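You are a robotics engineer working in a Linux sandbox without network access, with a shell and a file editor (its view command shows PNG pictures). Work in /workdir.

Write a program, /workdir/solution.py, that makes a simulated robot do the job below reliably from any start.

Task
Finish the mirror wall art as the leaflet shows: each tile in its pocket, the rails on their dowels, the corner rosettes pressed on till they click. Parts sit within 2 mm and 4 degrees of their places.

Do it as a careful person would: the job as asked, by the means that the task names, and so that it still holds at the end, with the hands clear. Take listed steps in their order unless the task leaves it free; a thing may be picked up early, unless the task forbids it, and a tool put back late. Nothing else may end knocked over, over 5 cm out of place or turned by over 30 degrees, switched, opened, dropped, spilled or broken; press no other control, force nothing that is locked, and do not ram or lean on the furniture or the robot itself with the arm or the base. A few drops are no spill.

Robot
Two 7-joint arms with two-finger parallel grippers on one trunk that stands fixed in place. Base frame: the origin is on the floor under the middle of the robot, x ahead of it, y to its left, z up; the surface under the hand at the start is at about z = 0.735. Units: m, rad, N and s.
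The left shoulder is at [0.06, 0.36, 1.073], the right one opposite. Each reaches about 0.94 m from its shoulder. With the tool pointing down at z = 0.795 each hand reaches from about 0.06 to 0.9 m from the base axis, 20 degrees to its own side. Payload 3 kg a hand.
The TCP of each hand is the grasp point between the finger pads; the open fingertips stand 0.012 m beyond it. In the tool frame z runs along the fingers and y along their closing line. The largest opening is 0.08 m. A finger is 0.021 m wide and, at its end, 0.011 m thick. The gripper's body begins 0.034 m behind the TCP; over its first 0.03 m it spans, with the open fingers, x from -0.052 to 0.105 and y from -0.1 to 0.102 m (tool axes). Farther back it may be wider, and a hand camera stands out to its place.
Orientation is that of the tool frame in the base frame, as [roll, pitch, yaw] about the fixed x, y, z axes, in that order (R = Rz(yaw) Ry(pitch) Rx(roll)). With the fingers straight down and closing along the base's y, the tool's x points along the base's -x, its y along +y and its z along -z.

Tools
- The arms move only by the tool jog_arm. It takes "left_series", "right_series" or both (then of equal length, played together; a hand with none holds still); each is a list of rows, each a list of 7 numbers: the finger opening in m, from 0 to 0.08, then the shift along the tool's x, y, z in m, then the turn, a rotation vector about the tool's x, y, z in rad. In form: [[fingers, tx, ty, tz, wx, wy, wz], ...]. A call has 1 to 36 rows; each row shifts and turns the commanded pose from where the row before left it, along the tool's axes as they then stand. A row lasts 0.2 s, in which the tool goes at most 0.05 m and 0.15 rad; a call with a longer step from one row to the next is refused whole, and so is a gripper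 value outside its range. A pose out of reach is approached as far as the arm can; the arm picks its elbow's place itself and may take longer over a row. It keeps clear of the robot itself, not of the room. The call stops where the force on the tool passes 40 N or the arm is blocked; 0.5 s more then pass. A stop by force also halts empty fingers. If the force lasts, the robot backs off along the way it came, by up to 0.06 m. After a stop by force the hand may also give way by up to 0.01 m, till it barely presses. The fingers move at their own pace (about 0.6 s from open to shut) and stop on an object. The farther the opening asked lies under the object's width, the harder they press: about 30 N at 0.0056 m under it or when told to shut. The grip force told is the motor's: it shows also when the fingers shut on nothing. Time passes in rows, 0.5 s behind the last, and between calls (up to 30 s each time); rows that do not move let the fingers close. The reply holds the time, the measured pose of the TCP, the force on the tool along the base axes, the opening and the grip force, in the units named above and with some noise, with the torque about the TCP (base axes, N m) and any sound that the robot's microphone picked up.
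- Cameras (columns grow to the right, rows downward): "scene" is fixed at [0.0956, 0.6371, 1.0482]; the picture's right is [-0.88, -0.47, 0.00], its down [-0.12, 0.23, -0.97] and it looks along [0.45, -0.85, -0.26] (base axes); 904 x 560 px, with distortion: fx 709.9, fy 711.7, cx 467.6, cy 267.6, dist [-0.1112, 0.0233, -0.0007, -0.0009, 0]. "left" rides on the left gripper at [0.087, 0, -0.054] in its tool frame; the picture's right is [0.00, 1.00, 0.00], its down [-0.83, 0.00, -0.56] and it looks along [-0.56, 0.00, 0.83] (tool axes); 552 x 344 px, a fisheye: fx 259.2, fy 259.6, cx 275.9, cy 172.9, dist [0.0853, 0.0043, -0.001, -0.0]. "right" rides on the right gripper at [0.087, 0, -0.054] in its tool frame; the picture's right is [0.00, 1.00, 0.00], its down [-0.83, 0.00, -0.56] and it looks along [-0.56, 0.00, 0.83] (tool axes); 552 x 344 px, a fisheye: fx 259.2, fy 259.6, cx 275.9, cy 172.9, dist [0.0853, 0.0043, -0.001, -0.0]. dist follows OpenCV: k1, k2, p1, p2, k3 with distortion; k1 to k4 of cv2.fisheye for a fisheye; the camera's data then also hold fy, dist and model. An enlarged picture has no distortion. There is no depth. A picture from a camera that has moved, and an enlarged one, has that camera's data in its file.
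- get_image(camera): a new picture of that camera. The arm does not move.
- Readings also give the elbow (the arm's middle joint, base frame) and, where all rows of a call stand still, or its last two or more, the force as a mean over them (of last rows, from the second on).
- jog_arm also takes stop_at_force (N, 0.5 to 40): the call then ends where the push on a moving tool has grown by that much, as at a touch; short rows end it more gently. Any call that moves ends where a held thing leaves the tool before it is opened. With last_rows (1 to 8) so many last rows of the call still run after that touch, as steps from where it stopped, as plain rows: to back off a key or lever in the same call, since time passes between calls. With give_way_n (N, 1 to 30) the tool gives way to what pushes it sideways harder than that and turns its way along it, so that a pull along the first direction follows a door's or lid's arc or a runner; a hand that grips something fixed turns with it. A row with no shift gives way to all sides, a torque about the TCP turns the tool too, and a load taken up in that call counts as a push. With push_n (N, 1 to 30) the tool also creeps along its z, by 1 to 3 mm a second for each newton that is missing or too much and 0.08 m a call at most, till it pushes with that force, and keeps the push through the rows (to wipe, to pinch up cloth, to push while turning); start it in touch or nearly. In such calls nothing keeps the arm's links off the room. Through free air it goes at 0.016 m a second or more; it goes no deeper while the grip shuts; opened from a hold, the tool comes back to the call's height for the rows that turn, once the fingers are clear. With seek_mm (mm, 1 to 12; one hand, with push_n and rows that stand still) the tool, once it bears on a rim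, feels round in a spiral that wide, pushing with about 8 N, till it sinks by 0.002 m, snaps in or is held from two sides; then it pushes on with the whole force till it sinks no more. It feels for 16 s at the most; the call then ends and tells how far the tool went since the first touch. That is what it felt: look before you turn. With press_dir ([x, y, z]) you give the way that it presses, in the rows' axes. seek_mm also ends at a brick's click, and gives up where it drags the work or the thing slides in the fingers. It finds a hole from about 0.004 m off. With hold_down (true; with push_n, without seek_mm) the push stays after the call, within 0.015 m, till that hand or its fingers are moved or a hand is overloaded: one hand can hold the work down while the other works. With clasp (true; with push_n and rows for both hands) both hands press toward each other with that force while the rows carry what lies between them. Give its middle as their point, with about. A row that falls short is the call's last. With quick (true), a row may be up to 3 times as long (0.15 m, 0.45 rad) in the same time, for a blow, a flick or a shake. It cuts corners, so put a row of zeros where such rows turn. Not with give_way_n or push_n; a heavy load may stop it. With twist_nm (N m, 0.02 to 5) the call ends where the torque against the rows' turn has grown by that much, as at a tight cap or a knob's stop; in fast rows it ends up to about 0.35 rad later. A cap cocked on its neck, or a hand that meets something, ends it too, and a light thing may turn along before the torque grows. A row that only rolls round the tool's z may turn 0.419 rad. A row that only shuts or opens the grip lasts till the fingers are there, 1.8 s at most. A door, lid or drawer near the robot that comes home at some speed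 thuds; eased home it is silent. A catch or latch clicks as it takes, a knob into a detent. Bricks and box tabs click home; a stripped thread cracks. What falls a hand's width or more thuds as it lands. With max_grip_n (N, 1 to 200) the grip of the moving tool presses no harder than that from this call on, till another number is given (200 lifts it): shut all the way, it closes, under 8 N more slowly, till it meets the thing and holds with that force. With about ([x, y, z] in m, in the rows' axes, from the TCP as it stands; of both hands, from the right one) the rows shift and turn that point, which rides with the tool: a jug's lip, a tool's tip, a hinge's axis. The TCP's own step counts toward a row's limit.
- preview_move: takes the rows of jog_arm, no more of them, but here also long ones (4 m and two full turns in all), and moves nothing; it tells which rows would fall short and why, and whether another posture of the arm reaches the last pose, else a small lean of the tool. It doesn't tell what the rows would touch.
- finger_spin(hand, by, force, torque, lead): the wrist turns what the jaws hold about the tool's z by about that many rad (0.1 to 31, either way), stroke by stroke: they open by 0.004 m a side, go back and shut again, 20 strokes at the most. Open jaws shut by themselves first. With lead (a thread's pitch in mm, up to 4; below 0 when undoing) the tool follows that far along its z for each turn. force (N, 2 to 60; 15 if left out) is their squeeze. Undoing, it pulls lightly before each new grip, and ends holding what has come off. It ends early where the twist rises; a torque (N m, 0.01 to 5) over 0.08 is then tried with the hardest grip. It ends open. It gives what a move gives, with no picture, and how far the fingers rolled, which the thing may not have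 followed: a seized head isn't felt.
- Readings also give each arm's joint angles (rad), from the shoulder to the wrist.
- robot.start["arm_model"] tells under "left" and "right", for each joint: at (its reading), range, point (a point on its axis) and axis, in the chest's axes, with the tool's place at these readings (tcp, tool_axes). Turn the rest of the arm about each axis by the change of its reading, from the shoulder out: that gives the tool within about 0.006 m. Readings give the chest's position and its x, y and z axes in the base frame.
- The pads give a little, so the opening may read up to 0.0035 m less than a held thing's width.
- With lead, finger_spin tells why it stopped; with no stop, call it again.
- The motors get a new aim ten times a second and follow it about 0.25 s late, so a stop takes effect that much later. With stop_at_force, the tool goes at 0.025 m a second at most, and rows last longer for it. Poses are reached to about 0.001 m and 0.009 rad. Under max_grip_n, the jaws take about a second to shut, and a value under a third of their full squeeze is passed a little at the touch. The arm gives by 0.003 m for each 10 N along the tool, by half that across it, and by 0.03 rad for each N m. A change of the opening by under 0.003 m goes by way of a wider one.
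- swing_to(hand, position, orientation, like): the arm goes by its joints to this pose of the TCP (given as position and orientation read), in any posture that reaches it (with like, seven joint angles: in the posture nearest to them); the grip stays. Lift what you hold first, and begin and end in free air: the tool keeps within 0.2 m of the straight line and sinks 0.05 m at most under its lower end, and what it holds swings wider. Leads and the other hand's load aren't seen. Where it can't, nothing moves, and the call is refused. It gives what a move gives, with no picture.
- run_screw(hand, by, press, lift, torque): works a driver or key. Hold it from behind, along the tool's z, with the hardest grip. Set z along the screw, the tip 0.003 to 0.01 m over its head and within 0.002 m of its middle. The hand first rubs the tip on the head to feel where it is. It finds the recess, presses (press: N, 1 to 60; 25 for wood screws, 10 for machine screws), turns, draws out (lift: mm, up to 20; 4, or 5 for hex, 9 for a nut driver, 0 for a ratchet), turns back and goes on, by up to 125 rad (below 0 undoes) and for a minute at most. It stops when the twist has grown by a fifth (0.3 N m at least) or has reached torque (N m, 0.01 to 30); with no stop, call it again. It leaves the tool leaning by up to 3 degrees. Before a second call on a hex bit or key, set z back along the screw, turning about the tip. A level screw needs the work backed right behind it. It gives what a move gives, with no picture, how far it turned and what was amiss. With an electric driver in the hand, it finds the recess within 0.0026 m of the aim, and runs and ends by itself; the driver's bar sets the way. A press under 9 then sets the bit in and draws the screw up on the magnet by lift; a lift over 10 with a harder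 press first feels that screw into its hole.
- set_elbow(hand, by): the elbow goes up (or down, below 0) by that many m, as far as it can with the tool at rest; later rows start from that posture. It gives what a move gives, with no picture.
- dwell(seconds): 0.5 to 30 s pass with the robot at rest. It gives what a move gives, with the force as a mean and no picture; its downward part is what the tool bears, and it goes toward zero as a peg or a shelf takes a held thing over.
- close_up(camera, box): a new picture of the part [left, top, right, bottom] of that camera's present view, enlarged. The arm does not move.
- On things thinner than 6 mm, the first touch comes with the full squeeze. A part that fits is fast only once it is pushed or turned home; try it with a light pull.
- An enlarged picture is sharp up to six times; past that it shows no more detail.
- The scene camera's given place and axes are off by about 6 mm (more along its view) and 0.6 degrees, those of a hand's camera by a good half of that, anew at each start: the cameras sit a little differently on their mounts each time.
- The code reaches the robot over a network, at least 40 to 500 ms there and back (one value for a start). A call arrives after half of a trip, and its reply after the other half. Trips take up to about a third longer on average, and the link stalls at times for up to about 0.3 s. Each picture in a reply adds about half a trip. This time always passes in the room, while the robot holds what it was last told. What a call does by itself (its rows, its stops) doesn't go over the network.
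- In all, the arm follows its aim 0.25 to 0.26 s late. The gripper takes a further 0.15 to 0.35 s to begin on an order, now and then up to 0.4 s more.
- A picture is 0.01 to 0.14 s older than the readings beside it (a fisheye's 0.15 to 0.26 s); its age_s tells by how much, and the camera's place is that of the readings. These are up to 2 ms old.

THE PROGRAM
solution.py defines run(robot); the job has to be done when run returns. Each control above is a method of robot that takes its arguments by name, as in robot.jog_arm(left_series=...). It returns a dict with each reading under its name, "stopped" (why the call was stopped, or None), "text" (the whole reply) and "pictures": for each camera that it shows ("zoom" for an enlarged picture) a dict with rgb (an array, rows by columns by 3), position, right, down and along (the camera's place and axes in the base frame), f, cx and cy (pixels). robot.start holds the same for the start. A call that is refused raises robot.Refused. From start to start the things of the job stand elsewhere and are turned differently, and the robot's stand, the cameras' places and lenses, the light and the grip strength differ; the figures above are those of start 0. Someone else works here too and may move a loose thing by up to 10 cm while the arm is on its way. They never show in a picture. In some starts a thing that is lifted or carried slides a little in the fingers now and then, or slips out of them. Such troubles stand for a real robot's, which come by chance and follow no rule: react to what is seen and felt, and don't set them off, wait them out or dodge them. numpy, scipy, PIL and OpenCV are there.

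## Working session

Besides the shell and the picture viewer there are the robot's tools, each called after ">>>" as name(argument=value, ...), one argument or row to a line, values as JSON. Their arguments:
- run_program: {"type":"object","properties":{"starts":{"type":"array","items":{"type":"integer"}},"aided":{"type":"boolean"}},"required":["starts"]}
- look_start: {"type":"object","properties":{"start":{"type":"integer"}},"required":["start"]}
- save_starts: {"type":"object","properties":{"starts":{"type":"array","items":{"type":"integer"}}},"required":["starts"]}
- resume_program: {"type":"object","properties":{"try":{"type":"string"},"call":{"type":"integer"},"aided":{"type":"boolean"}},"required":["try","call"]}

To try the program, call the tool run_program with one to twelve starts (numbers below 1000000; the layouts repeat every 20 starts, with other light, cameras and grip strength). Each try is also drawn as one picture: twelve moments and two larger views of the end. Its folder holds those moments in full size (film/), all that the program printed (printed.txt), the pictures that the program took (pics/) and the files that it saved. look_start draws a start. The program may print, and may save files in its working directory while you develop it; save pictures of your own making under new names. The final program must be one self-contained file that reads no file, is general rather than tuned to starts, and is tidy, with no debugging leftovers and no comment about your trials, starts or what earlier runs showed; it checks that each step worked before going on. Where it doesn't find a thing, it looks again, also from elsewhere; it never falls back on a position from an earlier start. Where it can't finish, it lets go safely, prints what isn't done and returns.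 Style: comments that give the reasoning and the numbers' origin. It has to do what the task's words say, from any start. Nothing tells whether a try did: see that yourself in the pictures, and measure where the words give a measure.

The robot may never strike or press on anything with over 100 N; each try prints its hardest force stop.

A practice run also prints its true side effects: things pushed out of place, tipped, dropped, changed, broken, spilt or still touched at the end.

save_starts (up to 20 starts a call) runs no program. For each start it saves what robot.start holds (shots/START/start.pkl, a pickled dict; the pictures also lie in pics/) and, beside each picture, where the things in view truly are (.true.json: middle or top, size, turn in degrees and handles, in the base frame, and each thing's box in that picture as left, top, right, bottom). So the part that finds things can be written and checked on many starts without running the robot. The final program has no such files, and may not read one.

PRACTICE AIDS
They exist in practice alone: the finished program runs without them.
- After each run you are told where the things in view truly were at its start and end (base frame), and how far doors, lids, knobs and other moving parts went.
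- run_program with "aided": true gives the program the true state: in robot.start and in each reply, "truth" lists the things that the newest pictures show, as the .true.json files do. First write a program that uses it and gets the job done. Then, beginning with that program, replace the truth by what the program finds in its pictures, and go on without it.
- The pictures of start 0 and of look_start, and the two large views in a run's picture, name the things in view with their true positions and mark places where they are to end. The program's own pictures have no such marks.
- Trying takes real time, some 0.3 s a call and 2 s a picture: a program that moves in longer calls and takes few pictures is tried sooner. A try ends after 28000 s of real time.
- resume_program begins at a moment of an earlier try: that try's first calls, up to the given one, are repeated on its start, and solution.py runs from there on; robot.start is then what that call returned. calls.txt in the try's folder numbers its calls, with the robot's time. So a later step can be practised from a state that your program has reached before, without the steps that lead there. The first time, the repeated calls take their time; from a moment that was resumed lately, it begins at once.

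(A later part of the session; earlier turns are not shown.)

```bash
cd /workdir; ls; wc -l src/*; ls dev; cat dev/mkd.sh
```

```text
dev
pics
runs
shots
solution.py
src
src_ctx5
src_ctx6
src_ctx7
src_ctx8a
start0
   146 src/a_geom.py
   121 src/b_kit.py
   239 src/c_vision.py
   292 src/d_survey.py
   281 src/e_arm.py
   274 src/f_plan.py
   544 src/g_job.py
  1897 total
_e.py
_lib.py
a14.txt
a18.txt
a4.txt
a8.txt
an13.py
an14.py
an14b.py
an14c.py
an14d.py
an14e.py
an15.py
an15b.py
an15c.py
an20.py
an21.py
an22.py
an23.py
an24.py
an25.py
an26.py
an27.py
an28.py
an29.py
an30.py
an31.py
an32.py
an33.py
an34.py
an35.py
an36.py
an37.py
an38.py
an39.py
an40.py
an41.py
ba.py
ba2.py
base.py
bev.py
cal.pkl
cal.py
ed.py
f.sh
fake.py
geo.py
geo2.py
geo3.py
geo4.py
ins.py
insp.pkl
kin.py
kin2.py
kin2.txt
kin3.py
kin_all.txt
lg.sh
lib.py
m0.png
m12.png
m6.png
mk.sh
mkd.sh
mont.py
o.png
o2.png
obs.pkl
p1.py
p2.py
p3.py
p4.py
p5.py
p6.py
p7.py
p8.py
panel_ortho.png
plan.py
pockets.pkl
res.py
resurvey.py
st.py
st2.py
stuck.py
stuck14.pkl
stuck18.pkl
stuck4.pkl
stuck8.pkl
sv.py
t.png
t2.png
things0.pkl
things1.pkl
things10.pkl
things11.pkl
things12.pkl
things13.pkl
things14.pkl
things15.pkl
things16.pkl
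things17.pkl
things18.pkl
things19.pkl
things2.pkl
things3.pkl
things4.pkl
things5.pkl
things6.pkl
things7.pkl
things8.pkl
things9.pkl
tiles.pkl
trace.py
tt.py
views.pkl
x.pkl
x1.py
x2.py
x3.py
x4.py
xbase.py
xdrag.py
xdrop.py
xdrop1.py
xexp.py
xmeet.py
xprev.py
xrails.py
xroll.py
xstop.py
xsurvey.py
xswing.py
xtruth.py
#!/bin/bash
# development build: program + tracing (+ optional extra file)
cat /workdir/src/[a-y]_*.py /workdir/dev/trace.py ${1:+/workdir/dev/$1.py} > /workdir/solution.py && python3 -c "import ast;ast.parse(open('/workdir/solution.py').read())"
```

```bash
cd /workdir; cat src/a_geom.py src/b_kit.py
```

```text
import functools
import itertools

import cv2
import numpy as np
from scipy import ndimage
from scipy.optimize import least_squares
from scipy.spatial import ConvexHull
from scipy.spatial.transform import Rotation

MM = 0.001
TABLE = 0.735                      # height of the table top, from the robot's description
UP = np.array([0.0, 0.0, 1.0])


# ---------------------------------------------------------------- geometry

def frame(position=(0, 0, 0), axes=np.eye(3)):
    """A pose as a 4 x 4 matrix."""
    pose = np.eye(4)
    pose[:3, :3], pose[:3, 3] = axes, position
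    return pose


def turn(vector):
    return Rotation.from_rotvec(vector).as_matrix()


def turn_of(axes):
    return Rotation.from_matrix(axes[:3, :3]).as_rotvec()


def nudge(six):
    """The pose that shifts by the first three numbers and turns by the last three."""
    return frame(six[:3], turn(six[3:6]))


def inverse(pose):
    return frame(-pose[:3, :3].T @ pose[:3, 3], pose[:3, :3].T)


def carry(pose, points):
    return np.asarray(points) @ pose[:3, :3].T + pose[:3, 3]


def flat(x, y, yaw=0.0, z=TABLE):
    """The pose of a thing that stands upright."""
    return frame((x, y, z), turn(UP * yaw))


def yaw_of(pose):
    return np.arctan2(pose[1, 0], pose[0, 0])


def shifted(pose, by):
    return frame(pose[:3, 3] + by, pose[:3, :3])


def wrap(angle):
    return (angle + np.pi) % (2 * np.pi) - np.pi


def heading(angle):
    return np.array([np.cos(angle), np.sin(angle), 0.0])


def apart(a, b):
    """Distance between two points, seen from above."""
    return float(np.hypot(a[0] - b[0], a[1] - b[1]))


def ring(outline, z):
    return np.c_[outline, np.full(len(outline), z)]


def rectangle(half_x, half_y):
    return np.array([[-half_x, -half_y], [half_x, -half_y], [half_x, half_y], [-half_x, half_y]])


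def circle(radius, count=24):
    angles = np.arange(count) * 2 * np.pi / count
    return radius * np.c_[np.cos(angles), np.sin(angles)]


def inset(outline, by):
    """A counter-clockwise convex outline with each side moved inward."""
    ahead = np.roll(outline, -1, 0) - outline
    after = ahead[:, ::-1] * [-1, 1] / np.linalg.norm(ahead, axis=1)[:, None]
    before = np.roll(after, 1, 0)
    return outline + by * (before + after) / (1 + (before * after).sum(1))[:, None]


def sides(points):
    return list(zip(points, np.roll(points, -1, 0)))


def chop(lines, length):
    """Cuts lines into short pieces; the picture is asked about each piece on its own."""
    pieces = []
    for a, b in lines:
        points = np.linspace(a, b, max(1, round(np.linalg.norm(b - a) / length)) + 1)
        pieces += zip(points[:-1], points[1:])
    return np.array(pieces)


class Solid:
    """A convex body, kept as its corners and its planes (outward normal, offset)."""

    def __init__(self, corners, planes=None):
        self.corners = np.asarray(corners, float)
        self.planes = np.unique(ConvexHull(self.corners).equations.round(7), axis=0) if planes is None else planes
        self.box = self.corners.min(0), self.corners.max(0)

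    def at(self, pose):
        return Solid(carry(pose, self.corners), self.planes @ inverse(pose))

    def heights(self, points):
        return points @ self.planes[:, :3].T + self.planes[:, 3]

    def bends_at(self, point):
        """Whether a point of the surface lies on an edge."""
        return np.ptp(self.planes[np.abs(self.heights(point)) < 1e-6, :3], axis=0).max() > 0.01

    def gap(self, other):
        """A distance that the two bodies keep at the least; below 0 they may overlap."""
        return max(self.heights(other.corners).min(0).max(), other.heights(self.corners).min(0).max())

    def hides(self, eye, points, skin=0.15 * MM):
        """Which of the points the body covers. The skin keeps its own front edges in sight."""
        start, end = self.heights(points) + skin, self.heights(eye)[..., None, :] + skin
        share = start / np.where(start == end, 1e-12, start - end)
        enters = np.where(start > 0, np.where(end < 0, share, np.inf), 0).max(-1)
        leaves = np.where(end > 0, np.where(start < 0, share, -np.inf), 1).min(-1)
        return enters < leaves


def block(xs, ys, zs):
    return Solid(np.array(list(itertools.product(xs, ys, zs))))


def column(points, bottom, top):
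    """The upright solid that stands on the outline of these points."""
    outline = points[ConvexHull(points[:, :2]).vertices, :2]
    return Solid(np.vstack([ring(outline, bottom), ring(outline, top)]))


# ---------------------------------------------------------------- the kit
# All measures of the kit, in mm, are taken from calibrated close-ups of its parts. The panel's
# frame has its origin under the panel's middle, x along its length and z up, as the leaflet draws it.

BASE, FACE = (148.5, 108.5, 9), (125, 85, 21.4)    # half length, half width, height of the rim
LEDGE, POCKET_FLOOR = 9, 16                        # the heights at which rails and rosettes, and tiles, sit
PLAY = 0.6                                         # on each side of a tile
ROW_TURN = np.radians(12)
# Leaflet step, colour, the row's offset and width, then the pocket's middle along the row,
# its length at half width, and the slant of its two ends in degrees.
TILES = [
    (2, "silver", 0, 30, -76.45, 40.6, 25, -25),
    (2, "gold", 0, 30, -26.06, 51.7, -25, 11),
    (2, "silver", 0, 30, 24.05, 39.6, 11, -31),
    (2, "black", 0, 30, 72.4, 48.65, -31, 18),
    (3, "gold", 42, 20, -73.05, 37.7, -27, 31),
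    (3, "black", 42, 20, -34.05, 31.7, 31, -21.5),
    (3, "silver", 42, 20, 10.0, 47.65, -22, 35),
    (4, "black", -43, 24, -15.0, 45.8, -30, 18.5),
    (4, "silver", -43, 24, 28.6, 32.6, 18.5, 40),
    (4, "gold", -43, 24, 71.55, 44.8, 40, -22),
]
# Every part has a 1.5 mm bevel that leads it in, round its foot or its holes; from above it is never seen.
TILE_RINGS = [(0, 1.5), (0, 12.4), (1.6, 14)]      # inset and height
RAIL_RINGS = [(9, 1.6), (9, 19.2), (5.4, 22)]      # half width and height
LONG_RAIL, SHORT_RAIL, RAIL_SEAM = 243, 163, 9.5   # the lengths, and the height of a line round the sides
STUD = (136, 96)                                   # the rails' dowels stand on the lines between the studs
ROSETTE_RINGS = [[(13, 1), (13, 23.3)],            # radius and height: stem, cap and gem
                 [(18, 23.3), (18, 31.5), (16.5, 33)],
                 [(13.4, 34.6), (7.8, 38.2)]]
# How far above its seat a part can come to rest: on the pocket's rim, on the dowels, on the stud or the rails' ends.
RESTS = {"tile": [5.4 * MM], "rail": [9 * MM], "rosette": [13 * MM, 22 * MM]}


class Model:
    """A thing's shape: the edges that a picture can show, and the solids that it fills."""

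    def __init__(self, edges, solids, faint=3.0):
        self.edges, self.solids = edges, solids
        self.faint = faint                         # the slope of colour, per pixel, that counts as half an edge


class Shape(Model):
    """One sort of part, with its origin under its middle and x along its length.

    It is made of layers, each the hull of some rings of points. Seams are lines on it that are no bends.
    """

    def __init__(self, kind, name, colour, layers, period, seams=()):
        layers = [[points * MM for points in rings] for rings in layers]
        solids = [Solid(np.vstack(rings)) for rings in layers]
        lines = [line for rings in layers for points in rings for line in sides(points)]
        if kind != "rosette":
            lines += [line for lower, upper in zip(layers[0], layers[0][1:]) for line in zip(lower, upper)]
            lines = [line for line in lines if solids[0].bends_at(np.mean(line, 0))]
        super().__init__(chop(lines + [line * MM for line in seams], (3.5 if kind == "tile" else 5) * MM), solids)
        self.kind, self.name, self.colour = kind, name, colour
        self.period = period                       # the turn after which it looks the same, 0 if round
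        self.corners = np.vstack([solid.corners for solid in solids])
        self.width, self.height = np.ptp(self.corners[:, 1]), self.corners[:, 2].max()
        self.radius = np.hypot(*self.corners[:, :2].T).max()
        self.hull = column(self.corners, 0, self.height)
        # A part that has fallen over counts as a shape of its own; fall is the upright part's pose in it.
        self.upright, self.fall, self.fallen = self, np.eye(4), []

    def may_lie(self, how, rotation, layers, seams):
        """Adds the shape that the part has when it lies turned over by a rotation vector."""
        corners = np.vstack(sum(layers, [])) @ turn(rotation).T
        fall = frame(-corners.min(0) - np.ptp(corners, axis=0) * (0.5, 0.5, 0), turn(rotation))
        layers = [[carry(fall, points) for points in rings] for rings in layers]
        shape = Shape(self.kind, f"{self.name} {how}", self.colour, layers, 2 * np.pi, carry(fall, seams))
        shape.upright, shape.fall = self, frame(fall[:3, 3] * MM, fall[:3, :3])
        self.fallen.append(shape)


class Seat:
    """A place on the panel, the shape that belongs there and the leaflet's step that puts it there."""

    def __init__(self, step, shape, pose):
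        self.step, self.shape, self.pose = step, shape, pose


def build_kit():
    """The panel's model and its seats in the leaflet's order."""
    seats, lines = [], []
    for step, colour, offset, width, middle, length, left, right in TILES:
        half, slants = width / 2 + PLAY, np.tan(np.radians([left, right]))
        pocket = np.array([[-length / 2 - half * slants[0], -half], [length / 2 - half * slants[1], -half],
                           [length / 2 + half * slants[1], half], [-length / 2 + half * slants[0], half]])
        rings = [ring(inset(pocket, PLAY + by), z) for by, z in TILE_RINGS]
        tile = Shape("tile", f"{colour} tile {np.ptp(rings[0][:, 0]):.0f} x {width}", colour, [rings], 2 * np.pi)
        pose = flat(0, 0, ROW_TURN, 0) @ flat(middle * MM, offset * MM, 0, POCKET_FLOOR * MM)
        seats.append(Seat(step, tile, pose))
        lines += sides(carry(pose, ring(pocket, FACE[2] - POCKET_FLOOR) * MM))
    for name, length, (x, y), yaw in (("long rail", LONG_RAIL, (0, STUD[1]), 0),
                                      ("short rail", SHORT_RAIL, (STUD[0], 0), np.pi / 2)):
        rail = Shape("rail", name, "gold", [[ring(rectangle(length / 2, half), z) for half, z in RAIL_RINGS]], np.pi)
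        rings = [ring(rectangle(length / 2, half), z) for half, z in [(9, 0)] + RAIL_RINGS[1:]]
        for how, quarters in (("on its side", 1), ("on its other side", -1), ("upside down", 2)):
            rail.may_lie(how, (quarters * np.pi / 2, 0, 0), [rings], sides(ring(rectangle(length / 2, 9), RAIL_SEAM)))
        seats += [Seat(5, rail, flat(side * x * MM, side * y * MM, yaw, LEDGE * MM)) for side in (1, -1)]
    layers = [[ring(circle(radius), z) for radius, z in rings] for rings in ROSETTE_RINGS]
    rosette = Shape("rosette", "rosette", "gold", layers, 0)
    # Lying, it rests on the rims of stem and cap, and shows their flanks as lines.
    rosette.may_lie("on its side", (0, np.arctan2(23.3, 18 - 13), 0), layers,
                    [(rings[0][point], rings[1][point]) for rings in layers[:2] for point in (6, 18)])
    seats += [Seat(6, rosette, flat(x * MM, y * MM, 0, LEDGE * MM)) for x, y in rectangle(*STUD)]
    slabs = [[ring(rectangle(x, y), z) * MM for z in (0, top)] for x, y, top in (BASE, FACE)]
    lines += sides(slabs[1][1]) + sides(slabs[0][1]) + sides(slabs[0][0])
    return Model(chop(lines, 7 * MM), [Solid(np.vstack(rings)) for rings in slabs], faint=7.0), seats


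PANEL, SEATS = build_kit()


def panel_with(seats):
    """The model of the panel with the parts in these seats. Tiles have play, so their edges are left out."""
    edges = [carry(seat.pose, seat.shape.edges[::2]) for seat in seats if seat.shape.kind != "tile"]
    return Model(np.vstack([PANEL.edges] + edges),
                 PANEL.solids + [solid.at(seat.pose) for seat in seats for solid in seat.shape.solids], PANEL.faint)
```

```bash
cd /workdir; cat src/c_vision.py
```

```text
# ---------------------------------------------------------------- pictures

# A hand camera's place and axes (right, down, along) in the tool's frame, as the robot gives them.
MOUNT = frame((0.0868, 0, -0.054), np.array([[0, 1, 0], [-0.8269, 0, -0.5624], [-0.5624, 0, 0.8269]]).T)
MOUNT[:3, :3] = turn(turn_of(MOUNT))


@functools.lru_cache
def finger_solids(opening, margin=0.0):
    """The two fingers in the tool's frame: 21 mm wide and 11 mm thick at the end. Pictures show them thicker above it."""
    pad, shank = [(12 * MM + margin, 11 * MM), (9 * MM, 15 * MM), (-4 * MM, 16.5 * MM)], [(-4 * MM, 18 * MM), (-34 * MM, 28 * MM)]
    return [Solid([(x * (10.5 * MM + margin), side * y, z) for x in (-1, 1) for z, thick in part
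                   for y in (opening / 2 - margin, opening / 2 + thick + margin)])
            for part in (pad, shank) for side in (-1, 1)]


class View:
    """An enlarged picture (it has no distortion) with the pose of the tool that took it."""

    def __init__(self, picture, tool, mount, opening):
        self.rgb = np.asarray(picture["rgb"], np.float32)
        # The root evens out the contrast between the black tiles and the glare of the mirrors.
        self.tone = cv2.GaussianBlur(16 * np.sqrt(self.rgb + 4), (0, 0), 0.7)
        self.logs = np.log(cv2.GaussianBlur(self.rgb, (0, 0), 1.0) + 6)
        self.heeded = np.ones(self.rgb.shape[:2], np.float32)     # 0 where a search is not to look
        self.f = picture["f"]
        self.centre = np.array([picture["cx"], picture["cy"]]) - 0.5
        self.tool, self.mount, self.opening = tool, mount, opening

    @property
    def camera(self):
        return self.tool @ self.mount

    def pixels(self, seen):
        """Pixels of points that are given in the camera's frame."""
        return self.centre + self.f * seen[..., :2] / np.maximum(seen[..., 2:], 0.01)

    def project(self, points):
        return self.pixels(carry(inverse(self.camera), points))

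    def inside(self, pixels, border=0):
        return ((pixels >= border) & (pixels <= np.array(self.rgb.shape[1::-1]) - 1 - border)).all(-1)

    def on_level(self, pixels, z):
        """Where the rays through these pixels meet the height z."""
        rays = (np.asarray(pixels, float) - self.centre) / self.f
        rays = np.concatenate([rays, np.ones_like(rays[..., :1])], -1) @ self.camera[:3, :3].T
        return self.camera[:3, 3] + rays * (z - self.camera[2, 3]) / np.minimum(rays[..., 2:], -1e-3)

    def fingers(self):
        return [solid.at(self.tool) for solid in finger_solids(self.opening, 1.5 * MM)]

    def open_edges(self, model, pose, covers=()):
        """The model's edges that are in the picture and neither behind itself nor behind the covers."""
        middles = carry(pose, model.edges.mean(1))
        ends = self.project(carry(pose, model.edges))
        seen = self.inside(ends, 4).all(1) & (np.linalg.norm(ends[:, 1] - ends[:, 0], axis=1) > 1.5)
        for solid in [solid.at(pose) for solid in model.solids] + list(covers):
            seen &= ~solid.hides(self.camera[:3, 3], middles)
        return model.edges[seen]

    def slopes(self, ends, reach):
        """How steeply the colour changes across short lines, every half pixel up to reach to either side."""
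        along = ends[:, 1] - ends[:, 0]
        across = along[:, ::-1] * [-1, 1] / np.linalg.norm(along, axis=1)[:, None]
        offsets = np.arange(-2 * reach - 1, 2 * reach + 2) / 2
        spots = ends[:, None, 0] + along[:, None] * np.linspace(0.1, 0.9, 7)[:, None]
        spots = spots[:, :, None] + across[:, None, None] * offsets[:, None]
        tones = sample(self.tone, spots.reshape(-1, len(offsets), 2)).reshape(len(ends), 7, -1, 3).mean(1)
        return np.linalg.norm(tones[:, 2:] - tones[:, :-2], axis=2), across


def sample(image, pixels, how=cv2.INTER_LINEAR):
    return cv2.remap(image, pixels.astype(np.float32), None, how, borderMode=cv2.BORDER_REPLICATE)


def strength(slope, faint):
    """Between 0 and 1, so that one glaring edge counts no more than one that is just clear."""
    return slope ** 2 / (slope ** 2 + faint ** 2)


def fit_pose(view, model, pose, spread, span=(), covers=None):
    """Corrects a thing's pose till its edges lie on those in the picture.

    spread tells how far off the pose may be, as shifts and turns along the thing's own axes.
    A grid search as wide as span comes first, because the two lines of a bevel would trap a plain
    descent. Returns the pose and the match: the share of the edges that the picture confirms.
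    """
    edges = view.open_edges(model, pose, view.fingers() if covers is None else covers)
    if len(edges) < 8:
        return pose, 0.0
    start, numbers = inverse(view.camera) @ pose, np.zeros(6)

    def measure(edges, reach):
        """The picture's edges near each piece: their weight, their offset, and how the piece moves."""
        ends, *moved = [view.pixels(carry(start @ nudge(numbers + step), edges))
                        for step in 1e-5 * np.eye(7, 6, -1)]
        slope, across = view.slopes(ends, reach)
        left, middle, right = slope[:, :-2], slope[:, 1:-1], slope[:, 2:]
        bend = np.minimum(left - 2 * middle + right, -1e-6)
        where = (np.arange(1, 4 * reach) - 2 * reach + np.clip((left - right) / (2 * bend), -0.5, 0.5)) / 2
        # A weak ripple beside a strong edge is only that edge's fringe.
        fringe = np.sqrt(middle / (ndimage.maximum_filter1d(middle, 9, axis=1) + 1e-6))
        peaks = np.where((middle >= left) & (middle > right), strength(middle, model.faint) * fringe, 0)
        return peaks, where, np.einsum("kec,ec->ek", (np.array(moved) - ends).mean(2) / 1e-5, across)

    def nearest(peaks, where, expected, width):
        votes = peaks * np.exp(-0.5 * ((where - expected[:, None]) / width) ** 2)
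        best = np.arange(len(votes)), votes.argmax(1)
        return where[best], votes[best]

    searched, few = np.flatnonzero(span), edges[::1 + len(edges) // 200]
    span = np.array(span, float)[searched]
    while len(searched):
        pixels = np.abs(measure(few, 1)[2][:, searched]) * span
        reach, typical = int(min(pixels.sum(1).max(), 150)) + 4, np.percentile(pixels, 80, axis=0) + 1e-6
        step = 1.2
        while np.prod(2 * np.ceil(typical / step) + 1) > 20000:
            step *= 1.2
        counts = np.ceil(typical / step).astype(int)
        grid = np.stack(np.meshgrid(*[np.linspace(-1, 1, 2 * n + 1) for n in counts]), -1).reshape(-1, len(span)) * span
        peaks, _, gain = measure(few, reach)
        wide = ndimage.gaussian_filter1d(ndimage.maximum_filter1d(peaks, 2 * int(step) + 1, axis=1), step, axis=1)
        columns = np.rint(2 * gain[:, searched] @ grid.T).astype(int) + 2 * reach - 1
        scores = np.take_along_axis(wide, columns.clip(0, wide.shape[1] - 1), 1).mean(0)
        # Along edges whose ends are out of sight all places score alike; there the nearest wins.
        numbers[searched] += grid[(scores - 0.02 * np.linalg.norm(grid / span, axis=1)).argmax()]
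        if step < 1.8:
            break
        span *= 2.0 / counts.clip(4)
    stiffness = np.maximum(spread, 1e-6) ** -2.0
    for widths in ((2.5, 2.0, 1.5), (1.2, 1.0, 1.0, 1.0)):
        peaks, where, gain = measure(edges, 8)
        change = np.zeros(6)
        for width in widths:
            offset, weight = nearest(peaks, where, gain @ change, width)
            change = np.linalg.solve(gain.T @ (gain * weight[:, None]) + np.diag(stiffness),
                                     gain.T @ (offset * weight) - numbers * stiffness)
        numbers += change
    return pose @ nudge(numbers), float(nearest(peaks, where, gain @ change, 1.2)[1].mean())


def sliding(shift, yaw, lift=0.0, tilt=0.0):
    """The six numbers of spread or span for a thing that stands upright."""
    return np.array([shift, shift, lift, tilt, tilt, yaw])


def let_down(shape, pose, props):
    """The pose in which a part comes to rest on the props, if it is let down here and may tilt along its length."""
    place, pitches = flat(*pose[:2, 3], yaw_of(pose), 0), np.linspace(-0.3, 0.3, 61)
    foot = np.outer(np.linspace(-0.8, 0.8, 41), (shape.radius, 0, 0))
    tops = [np.where(prop.heights(carry(place, foot) + UP * prop.corners[:, 2].mean()).max(1) < 4 * MM, prop.box[1][2], TABLE)
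            for prop in props]
    heights = (np.max(tops, 0) + np.outer(pitches, foot[:, 0])).max(1)
    best = (heights + MM * np.abs(pitches)).argmin()
    return place @ nudge((0, 0, heights[best], 0, pitches[best], 0))


def fit_aloft(view, shape, pose, props):
    """The pose and match of a part that rests on the props somewhere along the line of sight."""
    ray, swing = view.camera[:3, 3] - pose[:3, 3], (0.06 if shape.kind == "rail" else 0.3) * bool(shape.period)
    fits = []
    for z in (9 * MM, 21 * MM, 31 * MM):           # the heights of the panel's ledge, of its face and of the parts on it
        fit = shifted(pose, ray / ray[2] * (TABLE + z - pose[2, 3]))
        for span in (8 * MM, 3 * MM):
            fit, match = fit_pose(view, shape, let_down(shape, fit, props), sliding(4 * MM, swing, 1 * MM, 0.02), sliding(span, swing))
        fits.append((fit, match))
    return max(fits, key=lambda fit: fit[1])


def calibrate(sightings, panel, known):
    """The camera's true mount and the panel's pose, from the panel's poses as single views have them.

    A known panel stays where it is. Also returns the error that is left, in pixels.
    """
    marks = PANEL.edges[::12, 0]

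    def unpack(numbers):
        return MOUNT @ nudge(numbers[:6]), panel @ flat(*numbers[6:] * (not known), z=0)

    def errors(numbers):
        true_mount, true_panel = unpack(numbers)
        wrong = [numbers / np.repeat([4 * MM, 0.01, 1.0], 3)]      # how far off each may be
        for view, pose in sightings:
            seen = view.project(carry(pose, marks))
            predicted = view.pixels(carry(inverse(view.tool @ true_mount) @ true_panel, marks))
            wrong.append((predicted - seen)[view.inside(seen)].ravel())
        return np.concatenate(wrong)

    result = least_squares(errors, np.zeros(9), x_scale=MM)
    return *unpack(result.x), float(np.sqrt(np.mean(result.fun[9:] ** 2)))


def search(view, shapes, spot, radius, yaw, swing, props):
    """Tries each shape at each place and turn near a spot; returns (match, shape, pose), the best first.

    The picture is laid flat at the height of the shapes' shoulder, where a part's outline is the same
    wherever it stands. Each cell of that map tells how strong an edge it holds in each of 12 directions.
    The part lies on the table, or else on the props.
    """
    floor = TABLE + bool(props) * 25 * MM          # between the panel's face and the tiles' tops
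    cell, fine, level = (1 if radius < 0.1 else 2) * MM, 3, floor + 0.85 * shapes[0].height
    steps = int(radius / cell)
    half = steps + int((max(shape.radius for shape in shapes) + 2 * shapes[0].height) / cell)
    axis = (np.arange(fine * (2 * half + 1)) - fine * half - fine // 2) * cell / fine
    x, y = np.meshgrid(spot[0] + axis, spot[1] + axis)
    pixels = view.project(np.stack([x, y, np.full_like(x, level)], -1))
    laid, eye = sample(view.tone, pixels, cv2.INTER_CUBIC), view.camera[:3, 3]
    pixel = np.linalg.norm(eye - [*spot[:2], level]) / view.f / (cell / fine)
    dx, dy = (cv2.Sobel(laid, cv2.CV_32F, *order, scale=max(pixel, 0.7) / 8) for order in ((1, 0), (0, 1)))
    cos2, sin2 = (cv2.GaussianBlur(part.sum(2), (0, 0), 1.2) for part in (dx * dx - dy * dy, 2 * dx * dy))
    sharp, angle = strength(np.hypot(cos2, sin2) ** 0.5, 3.0) * sample(view.heeded, pixels), np.arctan2(sin2, cos2) / 2
    maps = np.array([cv2.resize(sharp * np.exp(-16 * np.sin(angle - k * np.pi / 12) ** 2), (2 * half + 1,) * 2,
                                interpolation=cv2.INTER_AREA) for k in range(12)], np.float32)
    windows = np.lib.stride_tricks.sliding_window_view(maps, (2 * steps + 1,) * 2, axis=(1, 2))
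    found = []
    for shape in shapes:
        reach = min(swing, shape.period / 2)
        yaws = yaw + np.linspace(-reach, reach, 1 + int(2 * reach * shape.radius / (2 * cell)))
        axes, lever = turn(yaws[:, None] * UP), np.array([*spot[:2], floor]) - eye
        hidden = np.any([solid.hides(-lever @ axes, shape.edges.mean(1)) for solid in shape.solids], 0)
        ends = np.einsum("yij,epj->yepi", axes, shape.edges) + lever
        ends = ends[..., :2] * (level - eye[2]) / ends[..., 2:] - lever[:2]
        along = ends[:, :, 1] - ends[:, :, 0]
        directions = np.rint(np.arctan2(along[..., 0], -along[..., 1]) * 12 / np.pi).astype(int) % 12
        cells = (np.rint(ends.mean(2) / cell).astype(int) + half - steps).clip(0, 2 * (half - steps))
        scores = np.array([windows[directions[k, seen], cells[k, seen, 1], cells[k, seen, 0]].mean(0)
                           for k, seen in enumerate(~hidden)])
        k, row, column = np.unravel_index(scores.argmax(), scores.shape)
        found.append((scores.max(), shape, flat(*(spot[:2] + (np.array([column, row]) - steps) * cell), yaws[k], floor)))
    refined = []
    for _, shape, pose in sorted(found, key=lambda item: -item[0])[:5]:
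        swing = 2.5 * MM / shape.radius if shape.period else 0
        pose, match = (fit_aloft(view, shape, pose, props) if props else
                       fit_pose(view, shape, pose, sliding(3 * MM, 2 * swing, 0.3 * MM), sliding(2 * MM, swing)))
        refined.append((match, shape, pose))
    return sorted(refined, key=lambda item: -item[0])
```

```bash
cd /workdir; cat src/d_survey.py
```

```text
# ---------------------------------------------------------------- the table and what is on it

CELL = 1.5 * MM                                    # about one pixel of an overview
PLAN = np.stack(np.meshgrid(np.arange(0.1, 1.1, CELL), np.arange(-0.85, 0.55, CELL), [TABLE], indexing="ij"), -1)[:, :, 0]
LEAFLET = (0.42, 0.125, 0.29, 0.22)                # width, set-back and height of the top, depth of the foot
GOOD = 0.53                                        # a part's own shape matches by 0.6 to 0.95, foreign things by under 0.5
TALLEST = 40 * MM                                  # nothing loose on the table is higher than a rosette


def blue_level(views):
    """The ratio of blue to red that parts the blue table from the warm room, for this camera and light."""
    blue = np.concatenate([(view.logs[..., 2] - view.logs[..., 0]).ravel() for view in views]).clip(-0.35, 0.5)
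    level = 0.0
    for _ in range(10):
        level = (blue[blue > level].mean() + blue[blue <= level].mean()) / 2
    return level


def bare_table(view, level, within=True):
    """Which pixels show the bare table. Black and silver are nearly neutral, so they are
    told by their difference from the table around them."""
    logs = view.logs
    bare = within & (logs[..., 2] - logs[..., 0] > level) & (view.rgb.min(2) < 240)       # glare has no colour
    for _ in range(2):
        weight = bare.astype(np.float32)
        around = cv2.blur(logs * weight[..., None], (61, 61)) / (cv2.blur(weight, (61, 61))[..., None] + 1e-6)
        off = logs - around
        bare &= (off[..., 2] - off[..., 0] > -0.09) & (np.abs(off.mean(2)) < 0.4)
    return bare


def silhouette(view, points):
    """The pixels that the hull of these points covers."""
    mask = np.zeros(view.rgb.shape[:2], np.uint8)
    pixels = view.project(points).clip(-1e4, 1e4)
    return cv2.fillConvexPoly(mask, cv2.convexHull(np.rint(pixels).astype(np.int32)), 1) > 0


def covered_by(view, solids, border=0):
    """The pixels that show these solids or are within so many pixels of them."""
    mask = np.zeros(view.rgb.shape[:2], bool)
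    for solid in solids:
        mask |= silhouette(view, solid.corners)
    return ndimage.binary_dilation(mask, iterations=border) if border else mask


def in_sight(view):
    """The pixels that the fingers leave free."""
    return ~covered_by(view, view.fingers())


def lay_flat(view, mask):
    """A mask of pixels as a mask on the plan of the table."""
    return cv2.remap(mask.astype(np.uint8), view.project(PLAN).astype(np.float32), None, cv2.INTER_NEAREST) > 0


class Room:
    """The table's edges, the wall at its right end and the leaflets, from a set of overviews."""

    def __init__(self, views):
        self.level = blue_level(views)
        seen = np.any([lay_flat(view, in_sight(view)) for view in views], 0)
        bare = np.any([lay_flat(view, in_sight(view) & bare_table(view, self.level)) for view in views], 0)
        labels, _ = ndimage.label(cv2.morphologyEx(bare.astype(np.uint8), cv2.MORPH_OPEN, np.ones((3, 3))))
        sizes = np.bincount(labels[labels > 0])
        table = labels == sizes.argmax()
        # Parts hide the table's edges in places, so the outermost rows and columns count.
        self.front = np.percentile(PLAN[table.argmax(0)[table.any(0)], 0, 0], 30) - CELL / 2
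        self.end = np.percentile(PLAN[0, table.argmax(1)[table.any(1)], 1], 25) - CELL / 2
        self.top = (PLAN[..., 0] > self.front) & (PLAN[..., 1] > self.end)
        self.bare, self.seen = bare & self.top, seen
        self.wall = block((-1, 2), (-2, self.end - 2 * MM), (0, 2))       # the table stands 2 mm off it
        self.slab = block((-1, 2), (-2, 2), (0, TABLE))
        # Where a thing may be stood: on the table, 25 mm from its edges and from all that is out of sight.
        table = cv2.morphologyEx(table.astype(np.uint8), cv2.MORPH_CLOSE, np.ones((61, 61)))
        self.inland = cv2.erode(table, np.ones((33, 33))) > 0
        self.leaflets = []

    def panel_guess(self):
        """Where a covered patch of the panel's size has bare table all round it."""
        covered = cv2.resize(np.where(self.seen & self.top, 1.0 - 2 * self.bare, 0).astype(np.float32), None,
                             fx=0.5, fy=0.5, interpolation=cv2.INTER_AREA)
        axis = np.arange(-70, 71) * 2 * CELL
        spots = np.stack(np.meshgrid(axis, axis, [TABLE], indexing="ij"), -1)[:, :, 0]
        best = -np.inf, None
        for yaw in np.radians(np.arange(-180, 0, 3)):
            out = (np.abs(carry(inverse(flat(0, 0, yaw)), spots)[..., :2]) - np.array(BASE[:2]) * MM).max(-1)
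            inner, rim = out < 0, (out > 3 * MM) & (out < 18 * MM)
            scores = cv2.filter2D(covered, -1, (inner / inner.sum() - rim / rim.sum()).astype(np.float32),
                                  borderType=cv2.BORDER_CONSTANT)
            row, column = np.unravel_index(scores.argmax(), scores.shape)
            if scores.max() > best[0]:
                best = scores.max(), flat(*PLAN[2 * row, 2 * column, :2] + CELL / 2, yaw)
        return best[1]

    def find_leaflets(self, panel):
        """A leaflet's lower edge is a long straight line with bare table before it and none behind it."""
        depth = int(0.06 / CELL)
        covered = ~self.bare & self.seen & ~near_panel(panel, PLAN, 0.03)
        behind = ndimage.minimum_filter1d(covered | ~self.seen, depth, axis=0, origin=-(depth // 2))
        points = PLAN[1:][behind[1:] & covered[1:] & self.bare[:-1]]
        self.leaflets, (width, back, height, foot) = [], LEAFLET
        while len(points):
            votes = []
            for yaw in np.radians(np.arange(-25, 25, 0.25)):
                offsets = np.sort(points @ heading(yaw))
                counts = np.searchsorted(offsets, offsets + 3 * CELL) - np.arange(len(offsets))
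                votes.append((counts.max(), yaw, offsets[counts.argmax()] + 1.5 * CELL))
            count, yaw, offset = max(votes)
            if count * CELL < 0.08:
                break
            edge = flat(*(offset * heading(yaw))[:2], yaw)
            local = carry(inverse(edge), points)
            on_line = np.flatnonzero(np.abs(local[:, 0]) < 3 * CELL)
            on_line = on_line[local[on_line, 1].argsort()]
            run = max(np.split(on_line, np.flatnonzero(np.diff(local[on_line, 1]) > 0.05) + 1), key=len)
            ends = local[run[[0, -1]], 1]
            points = np.delete(points, run, 0)
            if len(run) * CELL < 0.08:
                continue
            # What is missing of its width lies at the end that is out of sight, or else at either.
            hidden = np.array([not self.has(self.seen, carry(edge, (0, end + side * 0.02, 0)))
                               for end, side in zip(ends, (-1, 1))])
            missing = max(0.0, width - (ends[1] - ends[0]))
            ends += np.array([-1, 1]) * (missing * hidden if hidden.any() else min(missing, 0.04))
            corners = [(x, y, z) for y in ends for x, z in ((-2 * MM, 0), (back, height), (foot, height), (foot, 0))]
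            self.leaflets.append(Solid(carry(edge, corners)))

    def free_of(self, view, solids, border):
        """The pixels that lie within the table's edges and this many pixels off the leaflets and these solids."""
        spots = view.on_level(np.indices(view.rgb.shape[1::-1]).T, TABLE)
        within = (spots[..., 0] > self.front + 2 * MM) & (spots[..., 1] > self.end + 2 * MM)
        return within & ~covered_by(view, self.leaflets + solids, border)

    @staticmethod
    def has(mask, points):
        """Looks points up in a mask on the plan."""
        cells = np.rint((np.asarray(points)[..., :2] - PLAN[0, 0, :2]) / CELL).astype(int)
        cells = cells.clip(0, np.array(mask.shape) - 1)
        return mask[cells[..., 0], cells[..., 1]]


def near_panel(panel, points, margin):
    return (np.abs(carry(inverse(panel), points)[..., :2]) < np.array(BASE[:2]) * MM + margin).all(-1)


class Thing:
    """Something loose. Its shape is a guess until a close look has settled it; None is no part of ours."""

    def __init__(self, guesses, solid=None):
        self.guesses, self.settled, self.looks, self.moves, self.doubt = guesses, False, 0, 0, 0.0
        self.match, self.shape, self.pose = guesses[0] if guesses else (0.0, None, None)
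        self.solid = solid or self.shape.hull.at(self.pose)

    @property
    def spot(self):
        return self.solid.corners.mean(0)

    @property
    def is_rail(self):
        return self.shape is not None and self.shape.kind == "rail"

    @property
    def sort(self):
        """The shape that it has when it stands upright."""
        return self.shape and self.shape.upright

    @property
    def fallen(self):
        return self.shape is not self.sort

    @property
    def aloft(self):
        """Whether it lies on something else than the table."""
        return self.pose[2, 3] > TABLE + 3 * MM

    def stands_at(self, pose):
        self.pose, self.solid, self.doubt = pose, self.shape.hull.at(pose), 0.0

    def moved_to(self, pose, doubt):
        """It is sure to be there within the doubt, maybe another way up, but needs a new look."""
        poses = {shape: pose @ self.shape.fall @ inverse(shape.fall) for shape in [self.sort, *self.sort.fallen]}
        self.shape, pose = max(poses.items(), key=lambda item: item[1][2, 2])
        self.stands_at(pose)
        self.settled, self.looks, self.doubt, self.match = False, 0, doubt, 1.0
        self.guesses, self.moves = [(1.0, self.shape, pose)], self.moves + 1


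def colour_odds(view, shape, pose):
    """What the colour takes off a match. The mirror tops may show anything, so it counts only mildly."""
    logs, corners = view.logs, carry(pose, shape.corners)
    inner = silhouette(view, corners)
    around = silhouette(view, corners.mean(0) + 1.8 * (corners - corners.mean(0))) & ~inner
    if inner.sum() < 20 or around.sum() < 20 or np.median(view.rgb[inner, 1]) > 220:      # glare has no colour
        return 0.0
    off = logs[inner] - np.median(logs[around], 0)
    gold = np.clip((-np.percentile(off[:, 2] - off[:, 0], 10) - 0.45) / 0.2, 0, 1)
    dark = np.clip((-np.percentile(off.mean(1), 35) - 0.1) / 0.4, 0, 1)
    return {"gold": 0.15 * (1 - gold), "black": 0.15 * gold + 0.08 * (1 - dark),
            "silver": 0.15 * gold + 0.08 * dark}[shape.colour]


def identify(view, shapes, spot, radius, yaw=0.0, swing=np.pi, props=()):
    """The likeliest shapes and poses of the thing near a spot, as (match, shape, pose)."""
    found = []
    for _, group in itertools.groupby(shapes, lambda shape: (shape.kind, shape.upright is shape)):
        for match, shape, pose in search(view, list(group), spot, radius, yaw, swing, props):
            # A short rail's edges fit a long rail as well, but a long one's fit a short rail only by two thirds.
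            # So, too, the farther a part is turned over, the plainer it looks and the more things it fits.
            odds = 0.1 * (shape.upright.name == "long rail") - 0.1 * (1 - shape.fall[2, 2])
            found.append((match + odds - (0 if props else colour_odds(view, shape, pose)), shape, pose))
    return sorted(found, key=lambda item: -item[0])


def find_aloft(view, room, panel, seats, things, sort, pose, radius, swing):
    """Guesses at a part of this sort that lies on the panel, or leans on it, near a pose.

    The search passes over what could be mistaken for it: the things that stand apart, the parts of
    its kind that are in their seats, and for a straight part the panel's own edges.
    """
    props = [solid.at(panel) for solid in panel_with(seats).solids]
    lines = [carry(seat.pose, seat.shape.edges) for seat in seats if seat.shape.kind == sort.kind]
    model = Model(np.vstack([PANEL.edges[:None if sort.period else 1], *lines]), panel_with(seats).solids)
    width = int(3 * MM * view.f / np.linalg.norm(view.camera[:3, 3] - panel[:3, 3])) + 1
    others = [thing.solid for thing in things if min(map(thing.solid.gap, props)) > 0.015 or thing.match > GOOD + 0.15]
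    view.heeded[:] = room.free_of(view, view.fingers() + others, width)
    for line in view.project(carry(panel, view.open_edges(model, panel))):
        cv2.line(view.heeded, *np.rint(line).astype(int), 0, width)
    return [(match, shape, found) for match, shape, found
            in identify(view, [sort, *sort.fallen], pose[:3, 3], radius, yaw_of(pose), swing, props)
            if match > GOOD and found[2, 3] > TABLE + 3 * MM]


def find_things(views, room, model, panel, shapes):
    """Explains every patch of the overviews that is not bare table, the best seen first."""
    patches = []
    for view in views:
        spots = view.on_level(np.indices(view.rgb.shape[1::-1]).T, TABLE)
        free = in_sight(view) & room.free_of(view, [solid.at(panel) for solid in model.solids], 3)
        mask = ndimage.binary_fill_holes(free & ~bare_table(view, room.level, free))
        mask = cv2.morphologyEx(mask.astype(np.uint8), cv2.MORPH_OPEN, np.ones((5, 5)))
        labels, count = ndimage.label(mask)
        cut = ndimage.binary_dilation(~in_sight(view), iterations=3, border_value=1)
        for label in range(1, count + 1):
            patch = labels == label
            slant = apart(spots[patch].mean(0), view.camera[:3, 3])
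            patches.append((slant + (patch & cut).any(), view, patch, ~room.has(room.bare, spots)))
    things = []
    for _, view, patch, covered in sorted(patches, key=lambda item: item[0]):
        pixel = ((view.camera[2, 3] - TABLE) / view.f / MM) ** 2           # its area on the table, in square mm
        for _ in range(4):
            for thing in things:
                if view.inside(view.project(thing.spot), -150):
                    outline = silhouette(view, thing.solid.corners)
                    patch = patch & (cv2.dilate(outline.astype(np.uint8), np.ones((9, 9))) == 0)
            labels, count = ndimage.label(cv2.morphologyEx(patch.astype(np.uint8), cv2.MORPH_OPEN, np.ones((7, 7))))
            if not count:
                break
            largest = labels == np.bincount(labels[labels > 0]).argmax()
            if largest.sum() * pixel < 250:        # under half the least tile
                break
            thing = explain(view, largest, shapes)
            if thing.match > GOOD or (largest & covered).sum() * pixel > 100:
                things.append(thing)
            else:                                  # the halo of a glare: other views show the bare table there
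                patch = patch & ~largest
    return things


def explain(view, patch, shapes):
    """The thing that makes a patch of pixels, or the best part of it."""
    points = view.on_level(np.argwhere(patch)[:, ::-1], TABLE + 10 * MM)
    middle, (_, axes) = points.mean(0), np.linalg.eigh(np.cov(points[:, :2].T))
    width, length = np.ptp(points[:, :2] @ axes, axis=0)
    rails = [shape for shape in shapes if shape.kind == "rail"]
    if length > 0.12 and rails:
        extra = max(0.0, width - 0.03)             # two rails may have run together
        guesses = identify(view, rails, middle, 12 * MM + extra / 2, np.arctan2(*axes[::-1, 1]), 0.06 + extra / length)
    else:
        radius = min(10 * MM + max(0.0, length - 0.07) / 2, 0.04)
        guesses = identify(view, [shape for shape in shapes if shape.kind != "rail"], middle, radius)

    def overlap(shape, pose):
        outline = silhouette(view, carry(pose, shape.corners))
        return (outline & patch).sum() / (outline | patch).sum()

    # The other kit's parts match some edges of ours, but not their whole outline.
    guesses = sorted([(match - 0.5 * max(0.0, 0.75 - overlap(shape, pose)), shape, pose)
                      for match, shape, pose in guesses], key=lambda item: -item[0])
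    return Thing(guesses, None if guesses and guesses[0][0] > GOOD else column(points, TABLE, TABLE + TALLEST))
```

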